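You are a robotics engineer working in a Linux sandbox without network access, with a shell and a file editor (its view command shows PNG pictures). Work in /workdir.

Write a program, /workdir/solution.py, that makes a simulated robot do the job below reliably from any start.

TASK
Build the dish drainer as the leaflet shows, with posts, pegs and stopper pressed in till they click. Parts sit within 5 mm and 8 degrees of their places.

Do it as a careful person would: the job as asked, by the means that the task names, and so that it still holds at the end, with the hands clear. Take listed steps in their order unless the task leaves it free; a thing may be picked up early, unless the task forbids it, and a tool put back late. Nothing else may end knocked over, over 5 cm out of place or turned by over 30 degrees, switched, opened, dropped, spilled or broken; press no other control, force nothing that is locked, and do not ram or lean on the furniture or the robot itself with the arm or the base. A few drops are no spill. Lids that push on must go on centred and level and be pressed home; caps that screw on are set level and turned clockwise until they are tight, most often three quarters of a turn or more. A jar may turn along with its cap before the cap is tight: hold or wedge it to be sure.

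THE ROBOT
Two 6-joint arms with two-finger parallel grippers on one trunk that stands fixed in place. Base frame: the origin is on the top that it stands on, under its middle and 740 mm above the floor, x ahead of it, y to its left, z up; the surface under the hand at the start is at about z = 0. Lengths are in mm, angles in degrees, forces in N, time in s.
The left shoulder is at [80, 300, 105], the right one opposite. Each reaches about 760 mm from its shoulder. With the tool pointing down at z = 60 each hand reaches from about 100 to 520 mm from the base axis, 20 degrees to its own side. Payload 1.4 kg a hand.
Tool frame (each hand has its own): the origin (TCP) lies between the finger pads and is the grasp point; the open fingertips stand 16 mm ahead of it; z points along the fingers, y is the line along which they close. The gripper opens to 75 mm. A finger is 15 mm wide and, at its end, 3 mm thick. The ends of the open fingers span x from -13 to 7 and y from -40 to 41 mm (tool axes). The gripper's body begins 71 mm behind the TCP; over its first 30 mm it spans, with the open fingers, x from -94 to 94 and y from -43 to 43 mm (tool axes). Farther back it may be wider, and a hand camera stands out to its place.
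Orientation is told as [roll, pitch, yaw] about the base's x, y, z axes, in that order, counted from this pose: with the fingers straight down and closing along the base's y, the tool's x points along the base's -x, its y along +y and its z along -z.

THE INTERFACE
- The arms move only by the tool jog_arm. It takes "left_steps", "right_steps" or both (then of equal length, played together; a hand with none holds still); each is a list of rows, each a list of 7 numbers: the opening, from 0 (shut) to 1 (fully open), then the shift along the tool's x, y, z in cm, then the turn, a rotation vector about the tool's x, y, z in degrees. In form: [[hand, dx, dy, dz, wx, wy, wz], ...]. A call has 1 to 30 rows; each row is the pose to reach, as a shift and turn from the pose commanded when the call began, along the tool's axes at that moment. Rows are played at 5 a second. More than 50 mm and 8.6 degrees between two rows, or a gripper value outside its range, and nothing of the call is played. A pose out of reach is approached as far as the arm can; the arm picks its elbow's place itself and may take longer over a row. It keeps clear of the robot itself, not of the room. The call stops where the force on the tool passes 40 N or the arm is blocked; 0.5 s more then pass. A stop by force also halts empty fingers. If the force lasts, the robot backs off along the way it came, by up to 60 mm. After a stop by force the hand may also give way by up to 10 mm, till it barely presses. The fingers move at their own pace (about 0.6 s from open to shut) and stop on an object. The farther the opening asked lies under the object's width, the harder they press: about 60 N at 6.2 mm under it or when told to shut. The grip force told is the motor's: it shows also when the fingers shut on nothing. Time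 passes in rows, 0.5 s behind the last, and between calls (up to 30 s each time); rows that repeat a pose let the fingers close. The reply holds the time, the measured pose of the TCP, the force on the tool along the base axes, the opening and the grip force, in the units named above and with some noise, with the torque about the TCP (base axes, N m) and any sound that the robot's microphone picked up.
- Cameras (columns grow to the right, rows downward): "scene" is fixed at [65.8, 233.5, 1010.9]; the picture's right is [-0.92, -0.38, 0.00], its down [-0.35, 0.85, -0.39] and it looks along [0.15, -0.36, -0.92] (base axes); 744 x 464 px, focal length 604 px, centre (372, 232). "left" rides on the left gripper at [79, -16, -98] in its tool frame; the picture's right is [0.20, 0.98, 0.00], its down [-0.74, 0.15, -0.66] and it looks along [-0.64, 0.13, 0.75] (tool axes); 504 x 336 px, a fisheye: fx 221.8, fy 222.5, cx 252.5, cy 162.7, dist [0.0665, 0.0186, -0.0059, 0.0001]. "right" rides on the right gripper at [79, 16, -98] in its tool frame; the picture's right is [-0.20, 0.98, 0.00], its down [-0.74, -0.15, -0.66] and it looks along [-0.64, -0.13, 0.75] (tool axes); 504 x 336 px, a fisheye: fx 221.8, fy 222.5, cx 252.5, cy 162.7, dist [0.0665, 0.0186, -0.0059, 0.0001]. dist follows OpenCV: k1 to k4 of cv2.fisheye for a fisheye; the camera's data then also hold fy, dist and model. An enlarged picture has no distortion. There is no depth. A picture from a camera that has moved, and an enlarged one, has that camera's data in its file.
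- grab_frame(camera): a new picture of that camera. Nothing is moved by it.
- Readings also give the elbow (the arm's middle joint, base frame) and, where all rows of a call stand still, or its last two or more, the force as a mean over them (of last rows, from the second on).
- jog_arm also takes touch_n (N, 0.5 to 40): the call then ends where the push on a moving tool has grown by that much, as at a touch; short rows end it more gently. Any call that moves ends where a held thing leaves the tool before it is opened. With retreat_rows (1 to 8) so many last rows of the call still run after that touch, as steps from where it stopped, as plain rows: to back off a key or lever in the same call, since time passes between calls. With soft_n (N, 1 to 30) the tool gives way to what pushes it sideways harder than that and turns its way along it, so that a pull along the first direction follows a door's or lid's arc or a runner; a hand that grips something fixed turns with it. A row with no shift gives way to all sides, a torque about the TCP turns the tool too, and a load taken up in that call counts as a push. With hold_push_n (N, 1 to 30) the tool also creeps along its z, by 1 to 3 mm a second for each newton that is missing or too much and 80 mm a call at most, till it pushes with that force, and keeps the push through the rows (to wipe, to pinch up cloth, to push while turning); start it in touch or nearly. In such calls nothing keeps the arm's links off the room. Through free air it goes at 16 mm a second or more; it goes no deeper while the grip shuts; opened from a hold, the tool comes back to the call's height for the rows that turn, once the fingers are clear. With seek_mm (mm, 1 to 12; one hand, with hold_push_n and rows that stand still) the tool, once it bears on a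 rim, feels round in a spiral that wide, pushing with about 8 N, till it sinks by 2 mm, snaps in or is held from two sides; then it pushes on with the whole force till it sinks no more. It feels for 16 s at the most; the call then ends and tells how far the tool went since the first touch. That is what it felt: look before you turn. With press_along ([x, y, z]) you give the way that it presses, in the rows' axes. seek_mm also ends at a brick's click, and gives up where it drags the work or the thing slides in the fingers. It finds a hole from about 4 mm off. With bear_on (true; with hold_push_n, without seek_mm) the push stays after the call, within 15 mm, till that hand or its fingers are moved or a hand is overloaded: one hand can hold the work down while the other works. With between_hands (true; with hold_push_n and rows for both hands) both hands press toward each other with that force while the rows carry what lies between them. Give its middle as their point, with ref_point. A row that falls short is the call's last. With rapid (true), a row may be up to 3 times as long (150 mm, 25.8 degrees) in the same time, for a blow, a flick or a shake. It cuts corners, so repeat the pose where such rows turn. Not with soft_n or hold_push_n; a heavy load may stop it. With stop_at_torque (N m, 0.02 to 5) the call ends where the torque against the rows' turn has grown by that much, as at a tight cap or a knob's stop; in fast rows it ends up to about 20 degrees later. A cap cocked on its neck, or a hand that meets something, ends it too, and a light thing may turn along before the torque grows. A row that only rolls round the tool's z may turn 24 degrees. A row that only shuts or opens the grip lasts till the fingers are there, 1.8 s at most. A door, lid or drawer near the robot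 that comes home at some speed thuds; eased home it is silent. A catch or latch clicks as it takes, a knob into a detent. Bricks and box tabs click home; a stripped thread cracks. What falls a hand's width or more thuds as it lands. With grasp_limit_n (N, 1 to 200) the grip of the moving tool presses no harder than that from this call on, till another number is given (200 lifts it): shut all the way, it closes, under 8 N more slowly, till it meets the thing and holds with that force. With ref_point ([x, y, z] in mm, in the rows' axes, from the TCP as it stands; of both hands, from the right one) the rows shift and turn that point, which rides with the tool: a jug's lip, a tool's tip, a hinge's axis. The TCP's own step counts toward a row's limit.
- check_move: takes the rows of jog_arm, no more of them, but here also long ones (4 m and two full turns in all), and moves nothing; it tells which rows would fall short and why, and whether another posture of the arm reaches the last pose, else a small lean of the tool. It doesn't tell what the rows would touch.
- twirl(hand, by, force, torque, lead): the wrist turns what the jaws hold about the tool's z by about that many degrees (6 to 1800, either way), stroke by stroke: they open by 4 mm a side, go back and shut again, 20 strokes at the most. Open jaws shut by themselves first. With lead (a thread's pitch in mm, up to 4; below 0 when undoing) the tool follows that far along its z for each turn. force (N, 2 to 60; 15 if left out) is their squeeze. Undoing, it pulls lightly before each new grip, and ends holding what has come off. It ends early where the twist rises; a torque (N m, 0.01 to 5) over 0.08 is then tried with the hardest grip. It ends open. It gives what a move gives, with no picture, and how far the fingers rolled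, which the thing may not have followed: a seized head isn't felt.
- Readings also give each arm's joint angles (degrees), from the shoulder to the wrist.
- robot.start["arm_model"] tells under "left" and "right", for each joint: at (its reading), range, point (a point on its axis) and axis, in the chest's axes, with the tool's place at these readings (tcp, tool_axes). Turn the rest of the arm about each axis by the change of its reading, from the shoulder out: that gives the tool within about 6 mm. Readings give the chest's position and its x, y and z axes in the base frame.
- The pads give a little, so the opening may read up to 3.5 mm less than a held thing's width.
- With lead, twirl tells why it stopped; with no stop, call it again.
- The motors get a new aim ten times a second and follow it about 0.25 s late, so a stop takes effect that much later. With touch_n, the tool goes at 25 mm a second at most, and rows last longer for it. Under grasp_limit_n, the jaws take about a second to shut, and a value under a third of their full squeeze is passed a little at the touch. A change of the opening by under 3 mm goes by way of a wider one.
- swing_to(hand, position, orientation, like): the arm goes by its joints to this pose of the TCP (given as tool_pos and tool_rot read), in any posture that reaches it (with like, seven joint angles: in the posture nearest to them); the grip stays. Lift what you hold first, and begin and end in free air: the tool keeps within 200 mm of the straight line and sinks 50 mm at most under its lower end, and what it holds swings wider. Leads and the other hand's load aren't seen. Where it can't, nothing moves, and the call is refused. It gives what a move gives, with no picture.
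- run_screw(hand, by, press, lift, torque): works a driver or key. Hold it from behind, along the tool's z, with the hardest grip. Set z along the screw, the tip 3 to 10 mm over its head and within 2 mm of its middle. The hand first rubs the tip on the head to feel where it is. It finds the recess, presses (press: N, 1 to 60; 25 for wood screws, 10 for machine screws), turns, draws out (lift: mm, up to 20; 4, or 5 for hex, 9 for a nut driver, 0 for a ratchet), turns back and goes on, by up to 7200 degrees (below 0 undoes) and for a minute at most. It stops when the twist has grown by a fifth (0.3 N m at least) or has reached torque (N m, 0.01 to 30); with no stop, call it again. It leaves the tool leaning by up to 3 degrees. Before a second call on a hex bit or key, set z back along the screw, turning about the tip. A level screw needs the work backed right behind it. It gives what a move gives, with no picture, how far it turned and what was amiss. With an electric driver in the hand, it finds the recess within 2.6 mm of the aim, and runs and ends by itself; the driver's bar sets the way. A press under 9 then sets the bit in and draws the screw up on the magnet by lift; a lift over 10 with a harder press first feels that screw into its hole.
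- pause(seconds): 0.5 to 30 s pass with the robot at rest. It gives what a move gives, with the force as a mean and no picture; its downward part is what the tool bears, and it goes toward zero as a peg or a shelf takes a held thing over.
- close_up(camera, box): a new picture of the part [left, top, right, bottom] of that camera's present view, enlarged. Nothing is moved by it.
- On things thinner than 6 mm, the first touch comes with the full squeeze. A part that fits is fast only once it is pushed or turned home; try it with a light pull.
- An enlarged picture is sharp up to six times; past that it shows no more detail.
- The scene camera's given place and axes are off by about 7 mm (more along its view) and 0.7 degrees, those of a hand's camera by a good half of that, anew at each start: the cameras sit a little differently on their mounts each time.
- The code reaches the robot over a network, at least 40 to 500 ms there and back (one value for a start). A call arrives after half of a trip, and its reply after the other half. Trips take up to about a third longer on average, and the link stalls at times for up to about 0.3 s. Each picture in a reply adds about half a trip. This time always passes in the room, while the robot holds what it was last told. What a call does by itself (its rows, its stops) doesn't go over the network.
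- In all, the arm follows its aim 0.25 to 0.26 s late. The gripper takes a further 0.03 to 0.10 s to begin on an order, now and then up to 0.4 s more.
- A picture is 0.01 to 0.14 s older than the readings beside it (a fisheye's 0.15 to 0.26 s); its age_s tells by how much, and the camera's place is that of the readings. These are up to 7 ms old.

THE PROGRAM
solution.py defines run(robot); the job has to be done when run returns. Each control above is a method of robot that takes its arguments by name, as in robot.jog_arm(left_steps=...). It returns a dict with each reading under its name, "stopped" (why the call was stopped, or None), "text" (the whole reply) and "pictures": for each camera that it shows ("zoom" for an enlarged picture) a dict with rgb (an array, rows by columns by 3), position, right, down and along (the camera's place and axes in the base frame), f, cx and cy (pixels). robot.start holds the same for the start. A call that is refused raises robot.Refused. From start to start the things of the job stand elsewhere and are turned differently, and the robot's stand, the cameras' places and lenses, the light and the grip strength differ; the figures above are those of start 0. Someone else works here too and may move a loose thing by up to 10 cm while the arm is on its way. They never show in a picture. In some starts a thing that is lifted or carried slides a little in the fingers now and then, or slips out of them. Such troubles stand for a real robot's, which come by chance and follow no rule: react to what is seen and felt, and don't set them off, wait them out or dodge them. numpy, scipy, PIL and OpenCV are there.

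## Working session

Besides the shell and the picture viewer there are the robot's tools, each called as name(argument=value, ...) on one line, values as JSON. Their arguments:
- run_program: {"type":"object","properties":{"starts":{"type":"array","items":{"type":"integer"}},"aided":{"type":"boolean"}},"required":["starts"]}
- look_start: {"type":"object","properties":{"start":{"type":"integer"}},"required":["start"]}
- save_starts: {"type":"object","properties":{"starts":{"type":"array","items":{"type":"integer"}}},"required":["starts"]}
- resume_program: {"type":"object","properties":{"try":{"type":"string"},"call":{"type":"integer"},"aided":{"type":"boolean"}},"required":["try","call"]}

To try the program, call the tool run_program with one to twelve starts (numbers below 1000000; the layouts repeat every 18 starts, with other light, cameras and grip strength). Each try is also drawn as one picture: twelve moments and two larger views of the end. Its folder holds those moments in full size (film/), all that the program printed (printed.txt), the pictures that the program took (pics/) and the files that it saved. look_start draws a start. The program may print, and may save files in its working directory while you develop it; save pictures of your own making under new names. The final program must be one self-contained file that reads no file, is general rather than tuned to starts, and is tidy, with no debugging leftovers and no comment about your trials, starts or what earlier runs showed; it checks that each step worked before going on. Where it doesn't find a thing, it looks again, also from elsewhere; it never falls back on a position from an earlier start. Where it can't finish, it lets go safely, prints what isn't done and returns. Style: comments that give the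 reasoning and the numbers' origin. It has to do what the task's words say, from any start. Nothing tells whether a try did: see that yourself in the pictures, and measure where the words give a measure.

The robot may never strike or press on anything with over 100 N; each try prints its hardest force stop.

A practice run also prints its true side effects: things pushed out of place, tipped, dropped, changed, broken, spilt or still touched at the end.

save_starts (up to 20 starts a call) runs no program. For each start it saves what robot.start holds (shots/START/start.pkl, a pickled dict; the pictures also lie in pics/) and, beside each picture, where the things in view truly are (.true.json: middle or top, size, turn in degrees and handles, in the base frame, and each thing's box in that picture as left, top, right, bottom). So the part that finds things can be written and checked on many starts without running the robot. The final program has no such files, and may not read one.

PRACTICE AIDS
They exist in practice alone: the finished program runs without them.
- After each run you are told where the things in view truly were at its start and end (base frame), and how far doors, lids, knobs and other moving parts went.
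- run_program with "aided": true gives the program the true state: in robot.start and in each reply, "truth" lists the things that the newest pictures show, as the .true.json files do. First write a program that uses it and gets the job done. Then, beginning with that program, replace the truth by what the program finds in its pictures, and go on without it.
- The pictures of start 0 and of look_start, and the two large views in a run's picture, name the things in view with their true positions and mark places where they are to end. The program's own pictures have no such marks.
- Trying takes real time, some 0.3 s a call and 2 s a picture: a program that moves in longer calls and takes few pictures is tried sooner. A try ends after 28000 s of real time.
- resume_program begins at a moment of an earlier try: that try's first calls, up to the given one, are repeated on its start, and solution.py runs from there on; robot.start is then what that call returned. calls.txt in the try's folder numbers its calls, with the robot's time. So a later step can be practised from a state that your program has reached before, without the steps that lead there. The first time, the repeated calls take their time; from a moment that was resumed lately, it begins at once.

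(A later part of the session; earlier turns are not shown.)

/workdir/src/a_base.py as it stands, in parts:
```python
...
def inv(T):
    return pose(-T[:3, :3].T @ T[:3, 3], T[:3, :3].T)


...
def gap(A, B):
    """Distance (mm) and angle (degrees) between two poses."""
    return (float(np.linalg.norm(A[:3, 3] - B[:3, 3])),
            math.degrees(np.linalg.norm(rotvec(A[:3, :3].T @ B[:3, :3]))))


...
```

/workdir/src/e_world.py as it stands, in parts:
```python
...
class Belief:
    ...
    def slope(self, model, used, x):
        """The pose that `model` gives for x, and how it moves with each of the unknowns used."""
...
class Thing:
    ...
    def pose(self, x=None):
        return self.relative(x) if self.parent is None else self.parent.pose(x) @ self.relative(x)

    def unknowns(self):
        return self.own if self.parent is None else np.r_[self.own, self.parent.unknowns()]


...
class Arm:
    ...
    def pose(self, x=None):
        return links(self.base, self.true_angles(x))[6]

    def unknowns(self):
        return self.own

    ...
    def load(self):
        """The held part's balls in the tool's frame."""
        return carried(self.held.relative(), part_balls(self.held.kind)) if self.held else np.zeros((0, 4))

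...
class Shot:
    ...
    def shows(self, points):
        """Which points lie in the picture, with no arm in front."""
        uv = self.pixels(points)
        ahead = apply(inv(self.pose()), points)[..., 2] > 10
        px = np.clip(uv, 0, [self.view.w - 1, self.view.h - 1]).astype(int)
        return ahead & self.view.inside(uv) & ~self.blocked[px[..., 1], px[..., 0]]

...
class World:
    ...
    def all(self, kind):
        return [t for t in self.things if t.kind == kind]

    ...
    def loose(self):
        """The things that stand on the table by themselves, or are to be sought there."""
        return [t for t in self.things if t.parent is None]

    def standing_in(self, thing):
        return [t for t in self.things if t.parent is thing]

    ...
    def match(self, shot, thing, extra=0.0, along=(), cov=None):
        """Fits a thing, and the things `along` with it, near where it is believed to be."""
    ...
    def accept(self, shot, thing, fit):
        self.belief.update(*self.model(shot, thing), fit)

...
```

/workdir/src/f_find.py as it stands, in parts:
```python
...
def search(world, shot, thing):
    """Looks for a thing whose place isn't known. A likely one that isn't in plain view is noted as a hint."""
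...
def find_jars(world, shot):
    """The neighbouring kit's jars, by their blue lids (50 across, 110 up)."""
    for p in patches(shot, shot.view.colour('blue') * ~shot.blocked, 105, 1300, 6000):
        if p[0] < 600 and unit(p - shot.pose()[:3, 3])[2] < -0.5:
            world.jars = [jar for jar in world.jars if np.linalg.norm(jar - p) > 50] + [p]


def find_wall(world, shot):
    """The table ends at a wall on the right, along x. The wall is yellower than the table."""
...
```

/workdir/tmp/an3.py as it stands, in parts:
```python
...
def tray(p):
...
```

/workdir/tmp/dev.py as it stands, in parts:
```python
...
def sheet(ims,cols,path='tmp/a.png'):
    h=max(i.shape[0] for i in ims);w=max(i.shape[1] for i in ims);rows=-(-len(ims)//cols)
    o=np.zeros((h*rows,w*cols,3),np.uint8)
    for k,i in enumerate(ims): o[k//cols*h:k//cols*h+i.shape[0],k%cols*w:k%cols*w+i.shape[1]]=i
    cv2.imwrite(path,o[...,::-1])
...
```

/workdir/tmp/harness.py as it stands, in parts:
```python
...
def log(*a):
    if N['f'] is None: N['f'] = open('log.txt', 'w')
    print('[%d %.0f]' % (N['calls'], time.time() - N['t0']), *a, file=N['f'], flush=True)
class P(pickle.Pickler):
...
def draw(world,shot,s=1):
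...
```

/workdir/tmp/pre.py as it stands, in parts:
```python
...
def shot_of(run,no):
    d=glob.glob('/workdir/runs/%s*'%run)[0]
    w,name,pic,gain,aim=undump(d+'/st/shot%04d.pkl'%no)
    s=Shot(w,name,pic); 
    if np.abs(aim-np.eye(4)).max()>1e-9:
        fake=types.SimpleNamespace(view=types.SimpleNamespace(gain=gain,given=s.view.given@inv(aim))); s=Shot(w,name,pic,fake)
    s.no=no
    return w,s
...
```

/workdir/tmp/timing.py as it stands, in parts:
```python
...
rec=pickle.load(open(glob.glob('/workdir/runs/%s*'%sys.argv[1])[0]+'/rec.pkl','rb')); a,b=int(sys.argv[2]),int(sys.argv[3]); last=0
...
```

View /workdir/tmp/a.png

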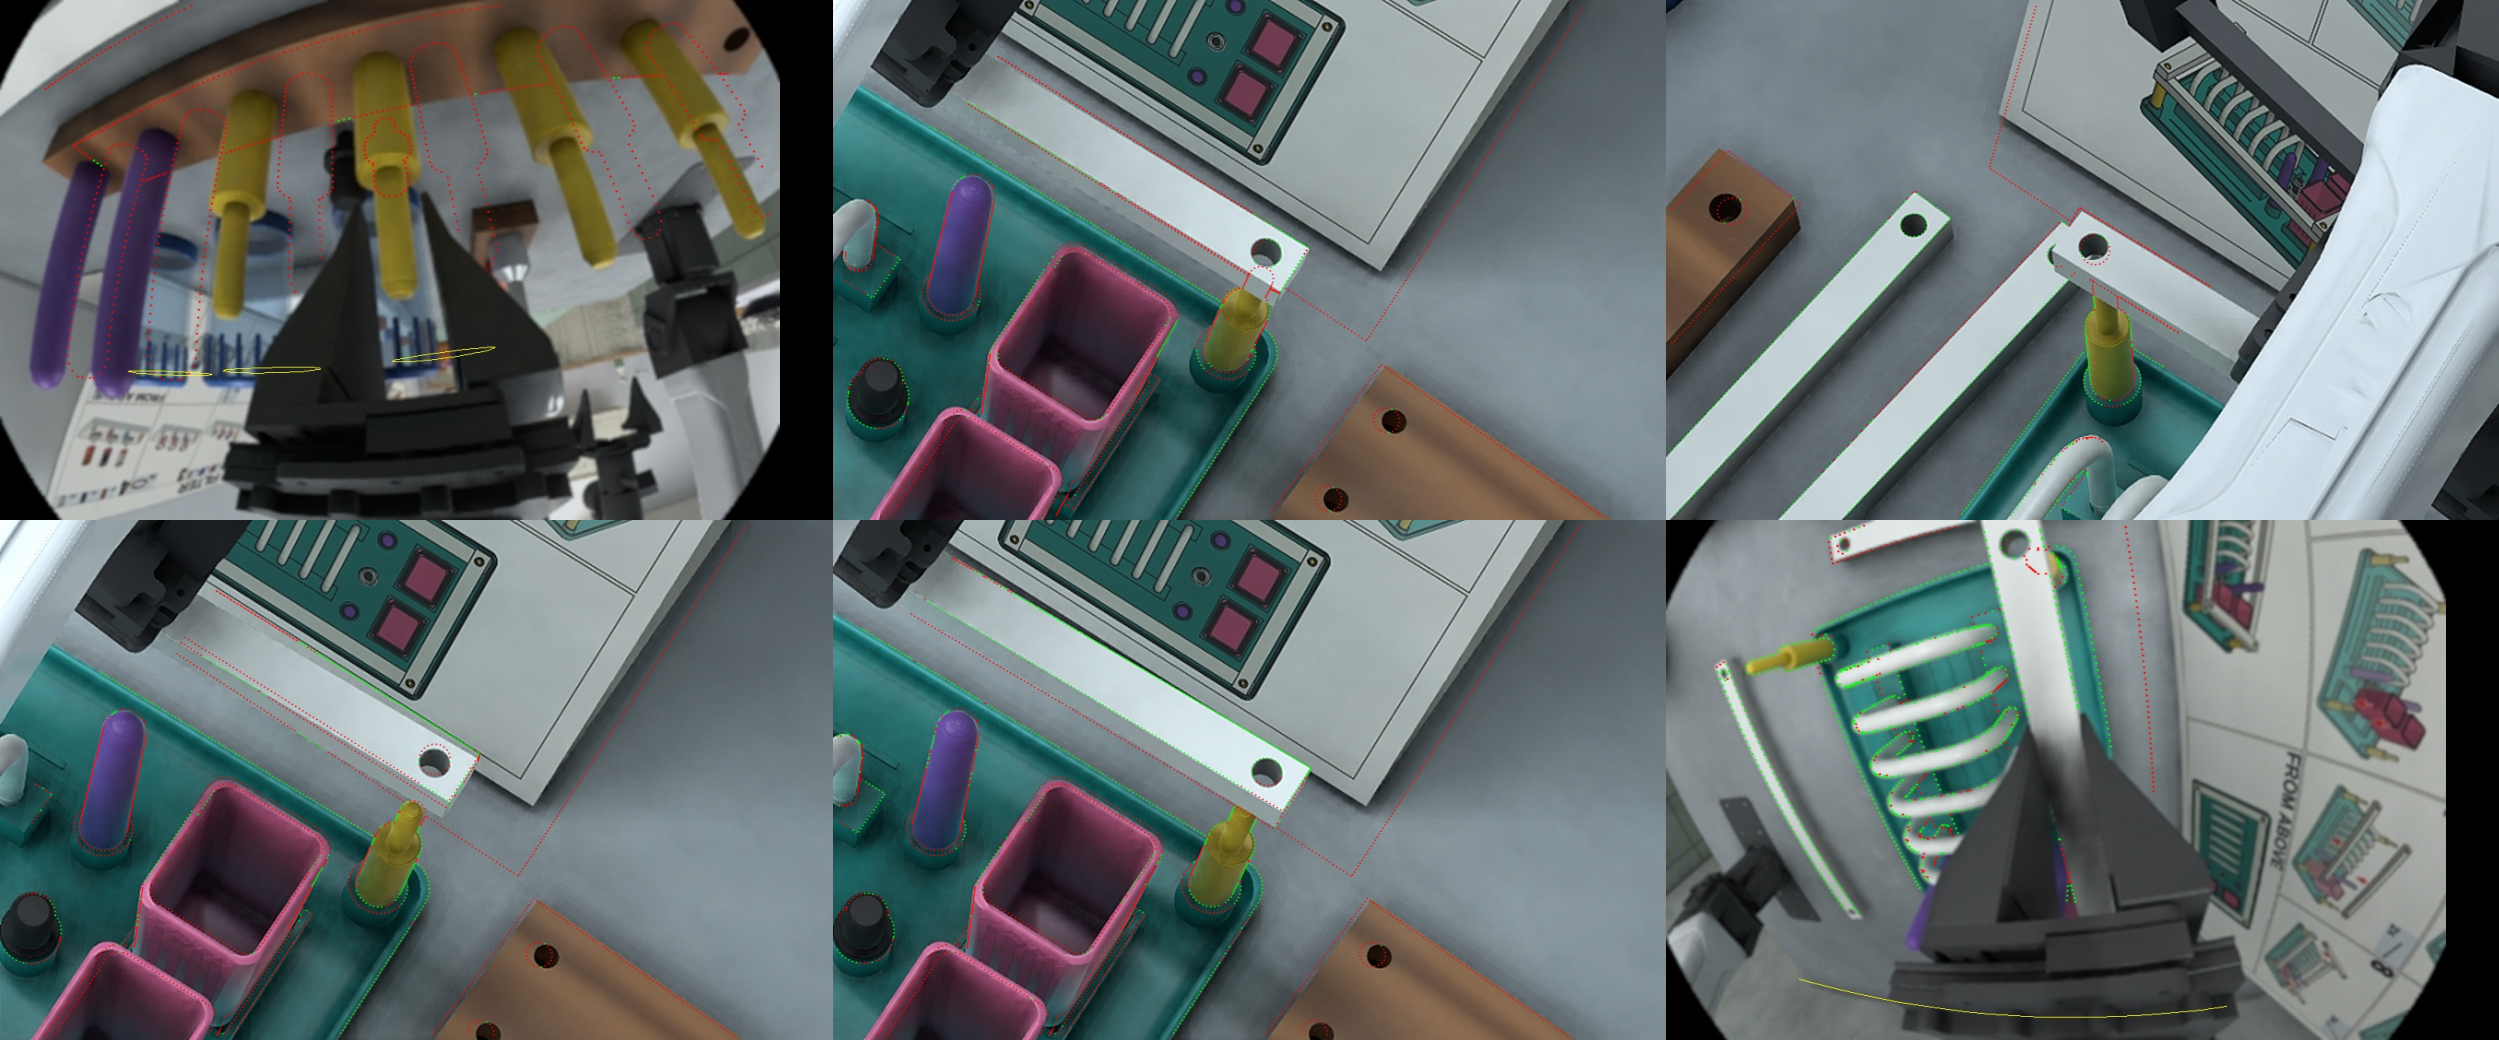

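```bash
cd /workdir; python3 - <<'E'
exec(open('/workdir/tmp/pre.py').read())
ims=[]
for no in (15,58,299,314):
    w,s=shot_of('020',no); find_wall(w,s); print(no,w.wall,w.tray.pose()[:3,3],[c.pose()[:2,3] for c in w.all('cup')],w.scene.pose()[:3,3])
    for t in w.loose():
        if t.known and t.kind!='leaflet':
            f=w.match(s,t,along=w.standing_in(t))
            if f.shows(0.5): w.accept(s,t,f)
    find_wall(w,s); print('  after',w.wall,w.tray.pose()[:3,3],[c.pose()[:2,3] for c in w.all('cup')],w.scene.pose()[:3,3]); w.jars=[]; find_jars(w,s); print(w.jars)
    if no==314: ims.append(draw(w,s,2)[200:,700:])
w,s=shot_of('020',316); ims.append(draw(w,s,2))
sheet(ims,2)
E
```

```text
  wall -597.0 0.033 187
15 -597.0 [ 385.26 -220.01   -0.04] [array([ 416.78, -563.98]), array([ 192.22, -489.36])] [  67.83 -450.47 1052.45]
  wall -597.0 0.033 187
  after -597.0 [ 385.34 -220.03   -0.04] [array([ 416.82, -563.96]), array([ 192.21, -489.17])] [  67.7  -450.84 1052.17]
[array([313.12, 190.84, 105.  ]), array([398.52, 191.94, 105.  ]), array([484.34, 192.8 , 105.  ])]
  wall -594.0 0.031 189
58 -592.5 [ 390.67 -213.74   -0.04] [array([ 425.21, -557.89]), array([ 200.01, -485.68])] [  73.01 -449.36 1050.86]
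  wall -594.0 0.031 189
  after -592.5 [ 390.41 -214.03   -0.03] [array([ 425.35, -557.82]), array([ 200.11, -485.56])] [  73.04 -449.38 1050.72]
[array([312.91, 196.22, 105.  ]), array([398.9 , 197.49, 105.  ]), array([484.81, 199.89, 105.  ])]
  wall -591.0 0.032 189
299 -591.0 [ 389.48 -211.46   -1.52] [array([ 426.4 , -555.44]), array([ 201.17, -483.73])] [  75.73 -447.68 1050.99]
  wall -591.0 0.032 188
  after -591.0 [ 390.63 -210.94   -1.42] [array([ 425.03, -555.26]), array([ 200.02, -483.05])] [  75.1  -446.08 1050.87]
[array([312.83, 198.28, 105.  ]), array([398.57, 199.31, 105.  ]), array([484.28, 201.42, 105.  ])]
  wall -591.0 0.03 188
314 -591.0 [ 389.29 -211.87   -1.79] [array([ 425.16, -555.48]), array([ 434.33, -312.36])] [  74.23 -446.4  1050.9 ]
  wall -591.0 0.031 188
  after -591.0 [ 390.08 -210.97   -1.72] [array([ 424.36, -555.26]), array([ 435.15, -311.46])] [  74.23 -445.2  1050.82]
[array([312.76, 198.1 , 105.  ]), array([398.44, 199.15, 105.  ]), array([484.09, 201.28, 105.  ])]
```

View /workdir/tmp/a.png

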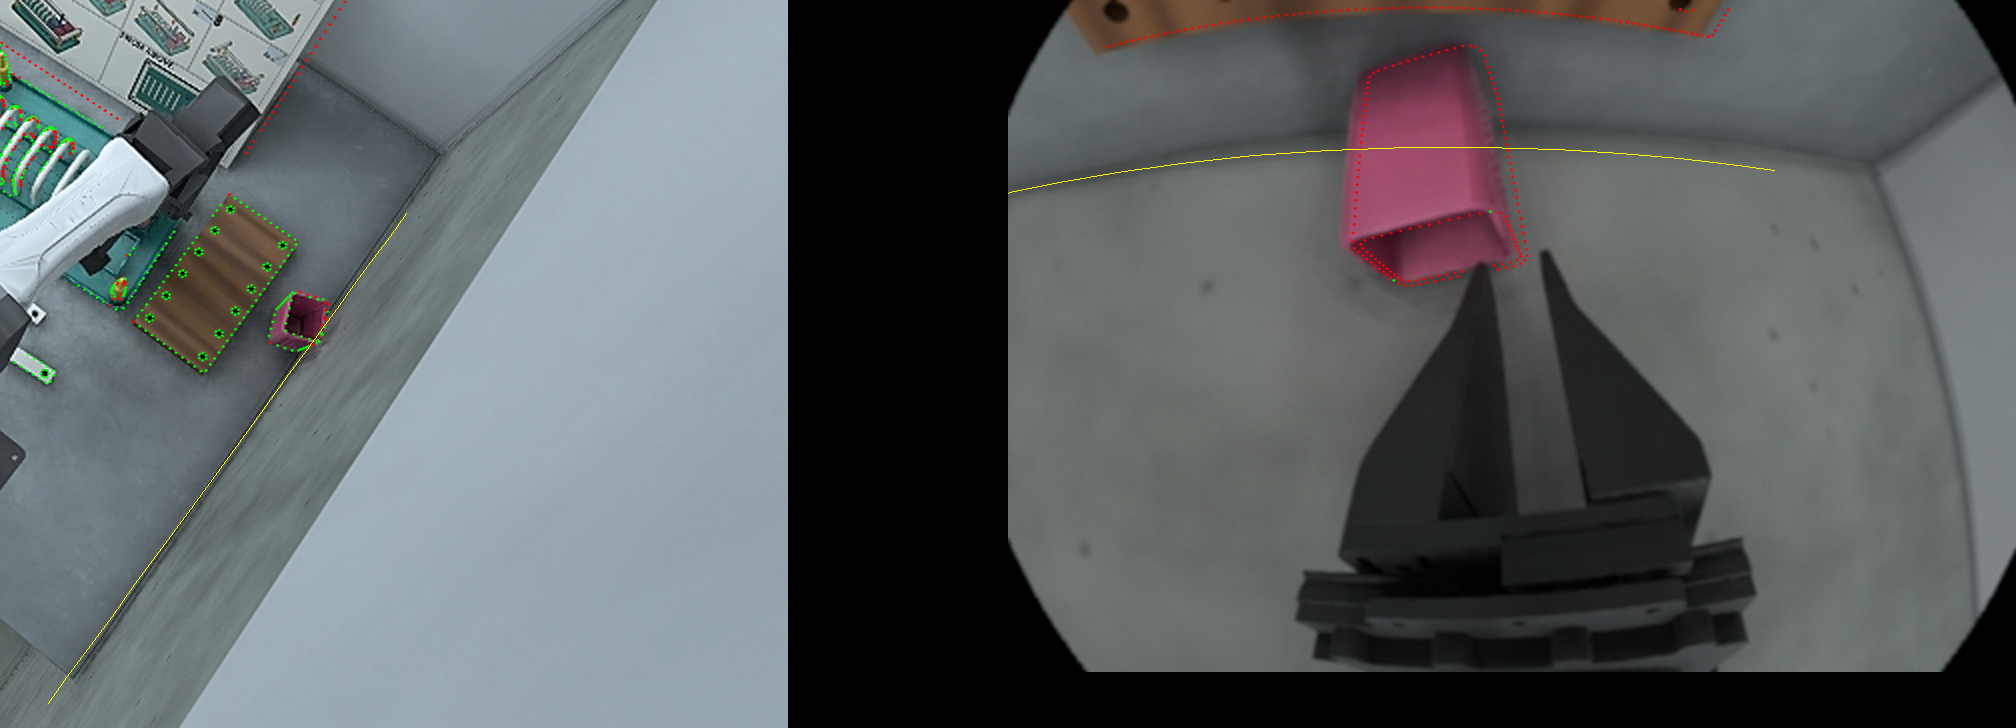

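```bash
cd /workdir; cat tmp/timing.py; python3 - <<'E'
import pickle, collections, numpy as np
r=pickle.load(open('/workdir/runs/020_start25/rec.pkl','rb'))
tot=collections.defaultdict(lambda:[0,0,0]); last=0
for n,k,a,rep,dt in r:
    key=k+(' push' if 'hold_push_n' in a else '')+(' '+a['camera'] if 'camera' in a else '')
    t=rep.get('t',last); tot[key][0]+=1; tot[key][1]+=dt; tot[key][2]+=t-last; last=t
for k,v in tot.items(): print(k,np.round(v))
print(sum(v[1] for v in tot.values()))
rows=[(len(a.get('left_steps',a.get('right_steps'))),dt) for n,k,a,rep,dt in r if k=='jog_arm' and 'hold_push_n' not in a]
x=np.array(rows); print(np.polyfit(x[:,0],x[:,1],1), x[:,0].sum())
E
tail -5 runs/020_start25/log.txt | cut -c1-150; nproc; uptime; ls -la --time-style=full-iso runs/020_start25 | head -20
```

```text
import pickle,sys,glob,numpy as np
rec=pickle.load(open(glob.glob('/workdir/runs/%s*'%sys.argv[1])[0]+'/rec.pkl','rb')); a,b=int(sys.argv[2]),int(sys.argv[3]); last=0
for n,k,args,r,dt in rec:
    rows=len(args.get('left_steps',args.get('right_steps',[])))
    if a<=n<=b: print(n,k,rows,'sim %.1f real %.1f'%(r.get('t',last)-last,dt),{x:y for x,y in args.items() if 'steps' not in x and x in('camera','hold_push_n')})
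    last=r.get('t',last)
jog_arm [ 298. 1266. 1004.]
grab_frame scene [39. 80.  0.]
grab_frame left [11. 20.  0.]
grab_frame right [104. 171.   0.]
swing_to [26. 33. 31.]
jog_arm push [ 18. 107.  57.]
close_up left [3. 8. 0.]
close_up scene [13. 25.  0.]
1709.3481924533844
[0.26355523 1.32663112] 3303.0
[510 1853]   see right short rail 0.98 146 [ 0.27 -0.41 -0.79  0.39  0.01  0.11] [377.2  -69.71  73.58] True
[510 1854] MARK done 18 short rail
[510 1854]   route 1 0.0 22.3 [22.26 40.  ]
[511 1859]    lag [-0.19  0.01 -0.08  0.14 -0.18 -0.11] [-1. -1.  1.  1. -1.  1.] band [0.04 0.13 0.12 0.35 0.37 0.47] bias [ 0.09 -0.1  -0.07  0.02  
[512 1860]   see right tray 0.23 23 [ 0.33  0.95  0.29  0.08 -0.02  0.03] [ 389.04 -211.49   -1.72] False
2
 18:14:14 up  4:01,  0 users,  load average: 0.09, 0.09, 0.09
total 2704
drwxr-xr-x  5 agent agent    4096 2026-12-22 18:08:14.052157020 +0000 .
drwxr-xr-x 24 agent agent    4096 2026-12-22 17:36:17.588086974 +0000 ..
-rw-r--r--  1 agent agent   10648 1970-01-01 00:00:00.000000000 +0000 calls.txt
drwxr-xr-x  2 agent agent    4096 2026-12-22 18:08:13.908157014 +0000 film
-rw-r--r--  1 agent agent 1577167 1970-01-01 00:00:00.000000000 +0000 film.png
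-rw-r--r--  1 agent agent   78532 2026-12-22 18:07:19.120155012 +0000 log.txt
drwxr-xr-x  2 agent agent   16384 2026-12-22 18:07:18.912763497 +0000 pics
-rw-r--r--  1 agent agent     237 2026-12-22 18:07:19.124155012 +0000 printed.txt
-rw-r--r--  1 agent agent  910501 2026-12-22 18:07:19.132155012 +0000 rec.pkl
-rw-r--r--  1 agent agent  129775 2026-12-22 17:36:17.597524190 +0000 solution.py
drwxr-xr-x  2 agent agent   12288 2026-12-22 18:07:18.936155005 +0000 st
```

```bash
cd /workdir; du -sh runs/020_start25/*; df -h /workdir | tail -1; ls -l --time-style=full-iso runs/020_start25/st | sed -n '2p;$p'; grep -n -e 'lag' runs/020_start25/log.txt | awk -F'[][ ]' '$2>100 && $2<112' | cut -c1-220; grep -e ' aim ' runs/020_start25/log.txt | wc -l; python3 - <<'E'
exec(open('/workdir/tmp/pre.py').read())
w,s=shot_of('020',512); cv2.imwrite('tmp/a.png',draw(w,s,2)[...,::-1])
E
```

```text
12K	runs/020_start25/calls.txt
3.4M	runs/020_start25/film
1.6M	runs/020_start25/film.png
84K	runs/020_start25/log.txt
51M	runs/020_start25/pics
4.0K	runs/020_start25/printed.txt
892K	runs/020_start25/rec.pkl
128K	runs/020_start25/solution.py
203M	runs/020_start25/st
/dev/vda        252G  2.6G   79G   4% /
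-rw-r--r-- 1 agent agent  334974 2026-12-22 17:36:47.548363254 +0000 fit0008.jpg
-rw-r--r-- 1 agent agent  852954 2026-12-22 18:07:18.942595295 +0000 shot0512.pkl
213:[101 334]    lag [ 0.    0.29 -0.22 -0.04 -0.06  0.06] [-1.  1.  1.  1.  1. -1.] band [0.03 0.19 0.2  0.39 0.3  0.49] bias [-0.11 -0.03  0.06 -0.15  0.08 -0.05] [-0.8 -1.1 -0.3]
217:[103 341]    lag [ 0.16  0.24 -0.38 -0.3   0.12  0.17] [ 1.  1.  1. -1.  1.  1.] band [0.03 0.24 0.16 0.38 0.29 0.48] bias [-0.11  0.07 -0.02 -0.17  0.06 -0.03] [2.5 0.9 5.4]
221:[105 347]    lag [ 0.07 -0.28  0.27 -0.25  0.18 -0.05] [ 1.  1.  1. -1.  1.  1.] band [0.03 0.24 0.16 0.38 0.29 0.48] bias [-0.11  0.07 -0.02 -0.17  0.06 -0.03] [-1.2 -1.   4. ]
225:[107 353]    lag [ 0.12  0.13 -0.29 -0.09 -0.05  0.16] [ 1.  1.  1. -1.  1.  1.] band [0.04 0.19 0.22 0.43 0.32 0.47] bias [-0.09 -0.03  0.08 -0.25  0.13 -0.05] [ 1.  -0.5  4.1]
229:[109 357]    lag [ 0.07  0.09 -0.24  0.5   0.19  0.13] [ 1.  1.  1. -1.  1.  1.] band [0.07 0.21 0.16 0.45 0.31 0.5 ] bias [-0.04  0.01 -0.02 -0.29  0.11  0.  ] [-1.7 -1.4 -0.1]
35
```

View /workdir/tmp/a.png

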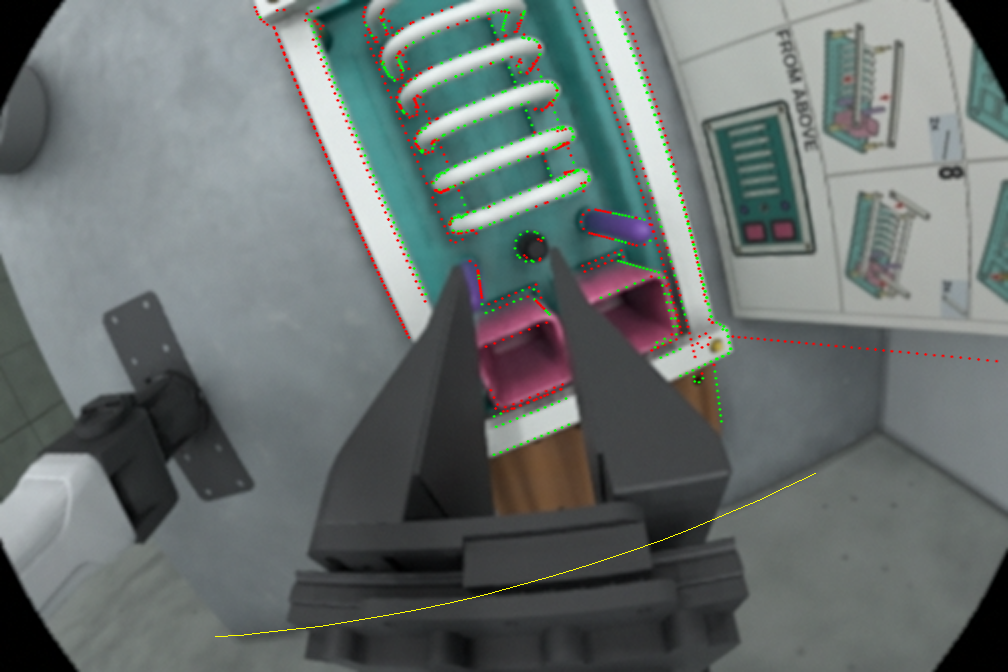

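```bash
cd /workdir; du -sh runs/* tmp shots pics | sort -h | tail -14; python3 - <<'E'
exec(open('/workdir/tmp/pre.py').read())
# doubt of the hand relative to the part at the first look of each pick
import re
L=open('runs/020_start25/log.txt').read().split('\n')
for k,l in enumerate(L):
    if 'PLAN' in l:
        n=int(l[1:].split()[0]); kind=re.search('PLAN (.*) (left|right)',l)
        for m in L[k:k+30]:
            if ' see ' in m: break
        no=int(m[1:].split()[0]); w,s=shot_of('020',no); arm=w.arms[kind.group(2)]
        p=min([t for t in w.all(kind.group(1)) if t.known and not t.home],key=lambda t:gap(t.pose(),arm.pose())[0])
        _,J=w.belief.slope(lambda x: inv(p.pose(x))@arm.pose(x),np.union1d(arm.own,p.unknowns()),w.belief.x)
        C=J@w.belief.P@J.T
        pre=[x for x in L[k:k+40] if ' pre ' in x][:1]
        print(no,kind.groups(),np.sqrt(np.diag(C))[:3],pre)
E
```

```text
19M	runs/009_start5
20M	runs/008_start5
22M	runs/012_start3
23M	runs/010_start3
33M	runs/010_start5
38M	runs/010_start9
53M	shots
56M	runs/005_start8
63M	runs/007_start5
72M	runs/011_start9
94M	tmp
123M	runs/017_start7
193M	runs/016_start0
260M	runs/020_start25
19 ('stopper', 'right') [2.57 3.54 4.08] []
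43 ('stopper', 'right') [4.29 5.65 7.66] ['[43 157]  pre [  8.48 -19.46  -2.93  -0.83  -1.1    1.46]']
60 ('hoop', 'right') [1.4 4.9 0.8] ['[60 205]  pre [ 1.11 -0.51 -2.77  0.07 -0.24 -0.07]']
78 ('hoop', 'right') [1.05 4.86 0.6 ] ['[78 257]  pre [-1.14  1.01  0.59  0.53 -0.14 -0.28]']
96 ('hoop', 'right') [1.08 4.83 0.67] ['[96 316]  pre [-0.16  2.4  -0.39  0.11 -0.2  -0.65]']
118 ('hoop', 'right') [1.13 4.76 0.78] ['[118 382]  pre [ 1.51  1.17 -1.02 -0.15 -0.05 -0.2 ]']
134 ('hoop', 'right') [1.23 4.65 1.09] ['[134 429]  pre [-0.27 -0.09 -2.76 -0.37  0.18 -0.66]']
154 ('hoop', 'right') [1.26 4.7  1.11] ['[154 503]  pre [ 0.76  0.72 -2.    0.03 -0.02 -0.08]']
176 ('post', 'right') [1.74 1.85 0.77] ['[176 578]  pre [-3.94  2.96 -0.16 -0.03  0.07  0.26]']
193 ('post', 'right') [1.69 1.65 0.8 ] ['[193 639]  pre [-1.06  0.34  0.32  0.05  0.19  0.62]']
222 ('post', 'right') [1.74 1.7  0.99] ['[222 763]  pre [ 1.05  1.85 -0.85 -0.4   0.18  0.32]']
239 ('post', 'left') [2.18 2.16 1.16] ['[239 826]  pre [ 2.17 -2.02 -2.16 -0.32  0.14 -0.12]']
261 ('peg', 'right') [1.96 2.21 1.16] ['[261 908]  pre [-2.79 -0.51  1.55 -0.4   0.25  0.56]']
283 ('peg', 'right') [1.76 1.96 1.02] ['[283 999]  pre [-1.3  -0.52  0.43 -0.5  -0.21  0.35]']
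301 ('cup', 'right') [1.16 1.22 0.69] ['[301 1070]  pre [ 3.04 -2.93 -2.67  0.85  0.3   1.22]']
316 ('cup', 'right') [1.18 1.6  0.94] ['[316 1124]  pre [ 2.19 -4.53  1.56 -0.32  0.35 -1.14]']
339 ('long rail', 'right') [1.19 1.03 0.72] ['[339 1213]  pre [-1.01  0.38 -0.76  0.29  0.08  0.59]']
379 ('long rail', 'right') [0.6  0.78 0.73] ['[379 1368]  pre [-0.76  3.3  -1.23 -0.19  0.02  0.09]']
405 ('long rail', 'right') [1.12 0.89 0.89] ['[405 1461]  pre [ 0.92  0.6  -0.12 -0.21  0.18  0.06]']
431 ('long rail', 'right') [2.99 3.35 0.96] ['[431 1562]  pre [-1.8  -0.44 -1.31 -0.08  0.18  0.07]']
455 ('long rail', 'right') [0.69 0.8  0.64] ['[455 1652]  pre [-1.26  0.99  0.32 -0.01  0.3   0.32]']
475 ('short rail', 'right') [0.81 0.77 0.69] ['[475 1728]  pre [-1.87  0.32  0.71 -0.23  0.39 -0.06]']
493 ('short rail', 'right') [0.98 0.89 0.81] ['[493 1792]  pre [-0.94  0.54 -0.32 -0.04 -0.04 -0.05]']
```

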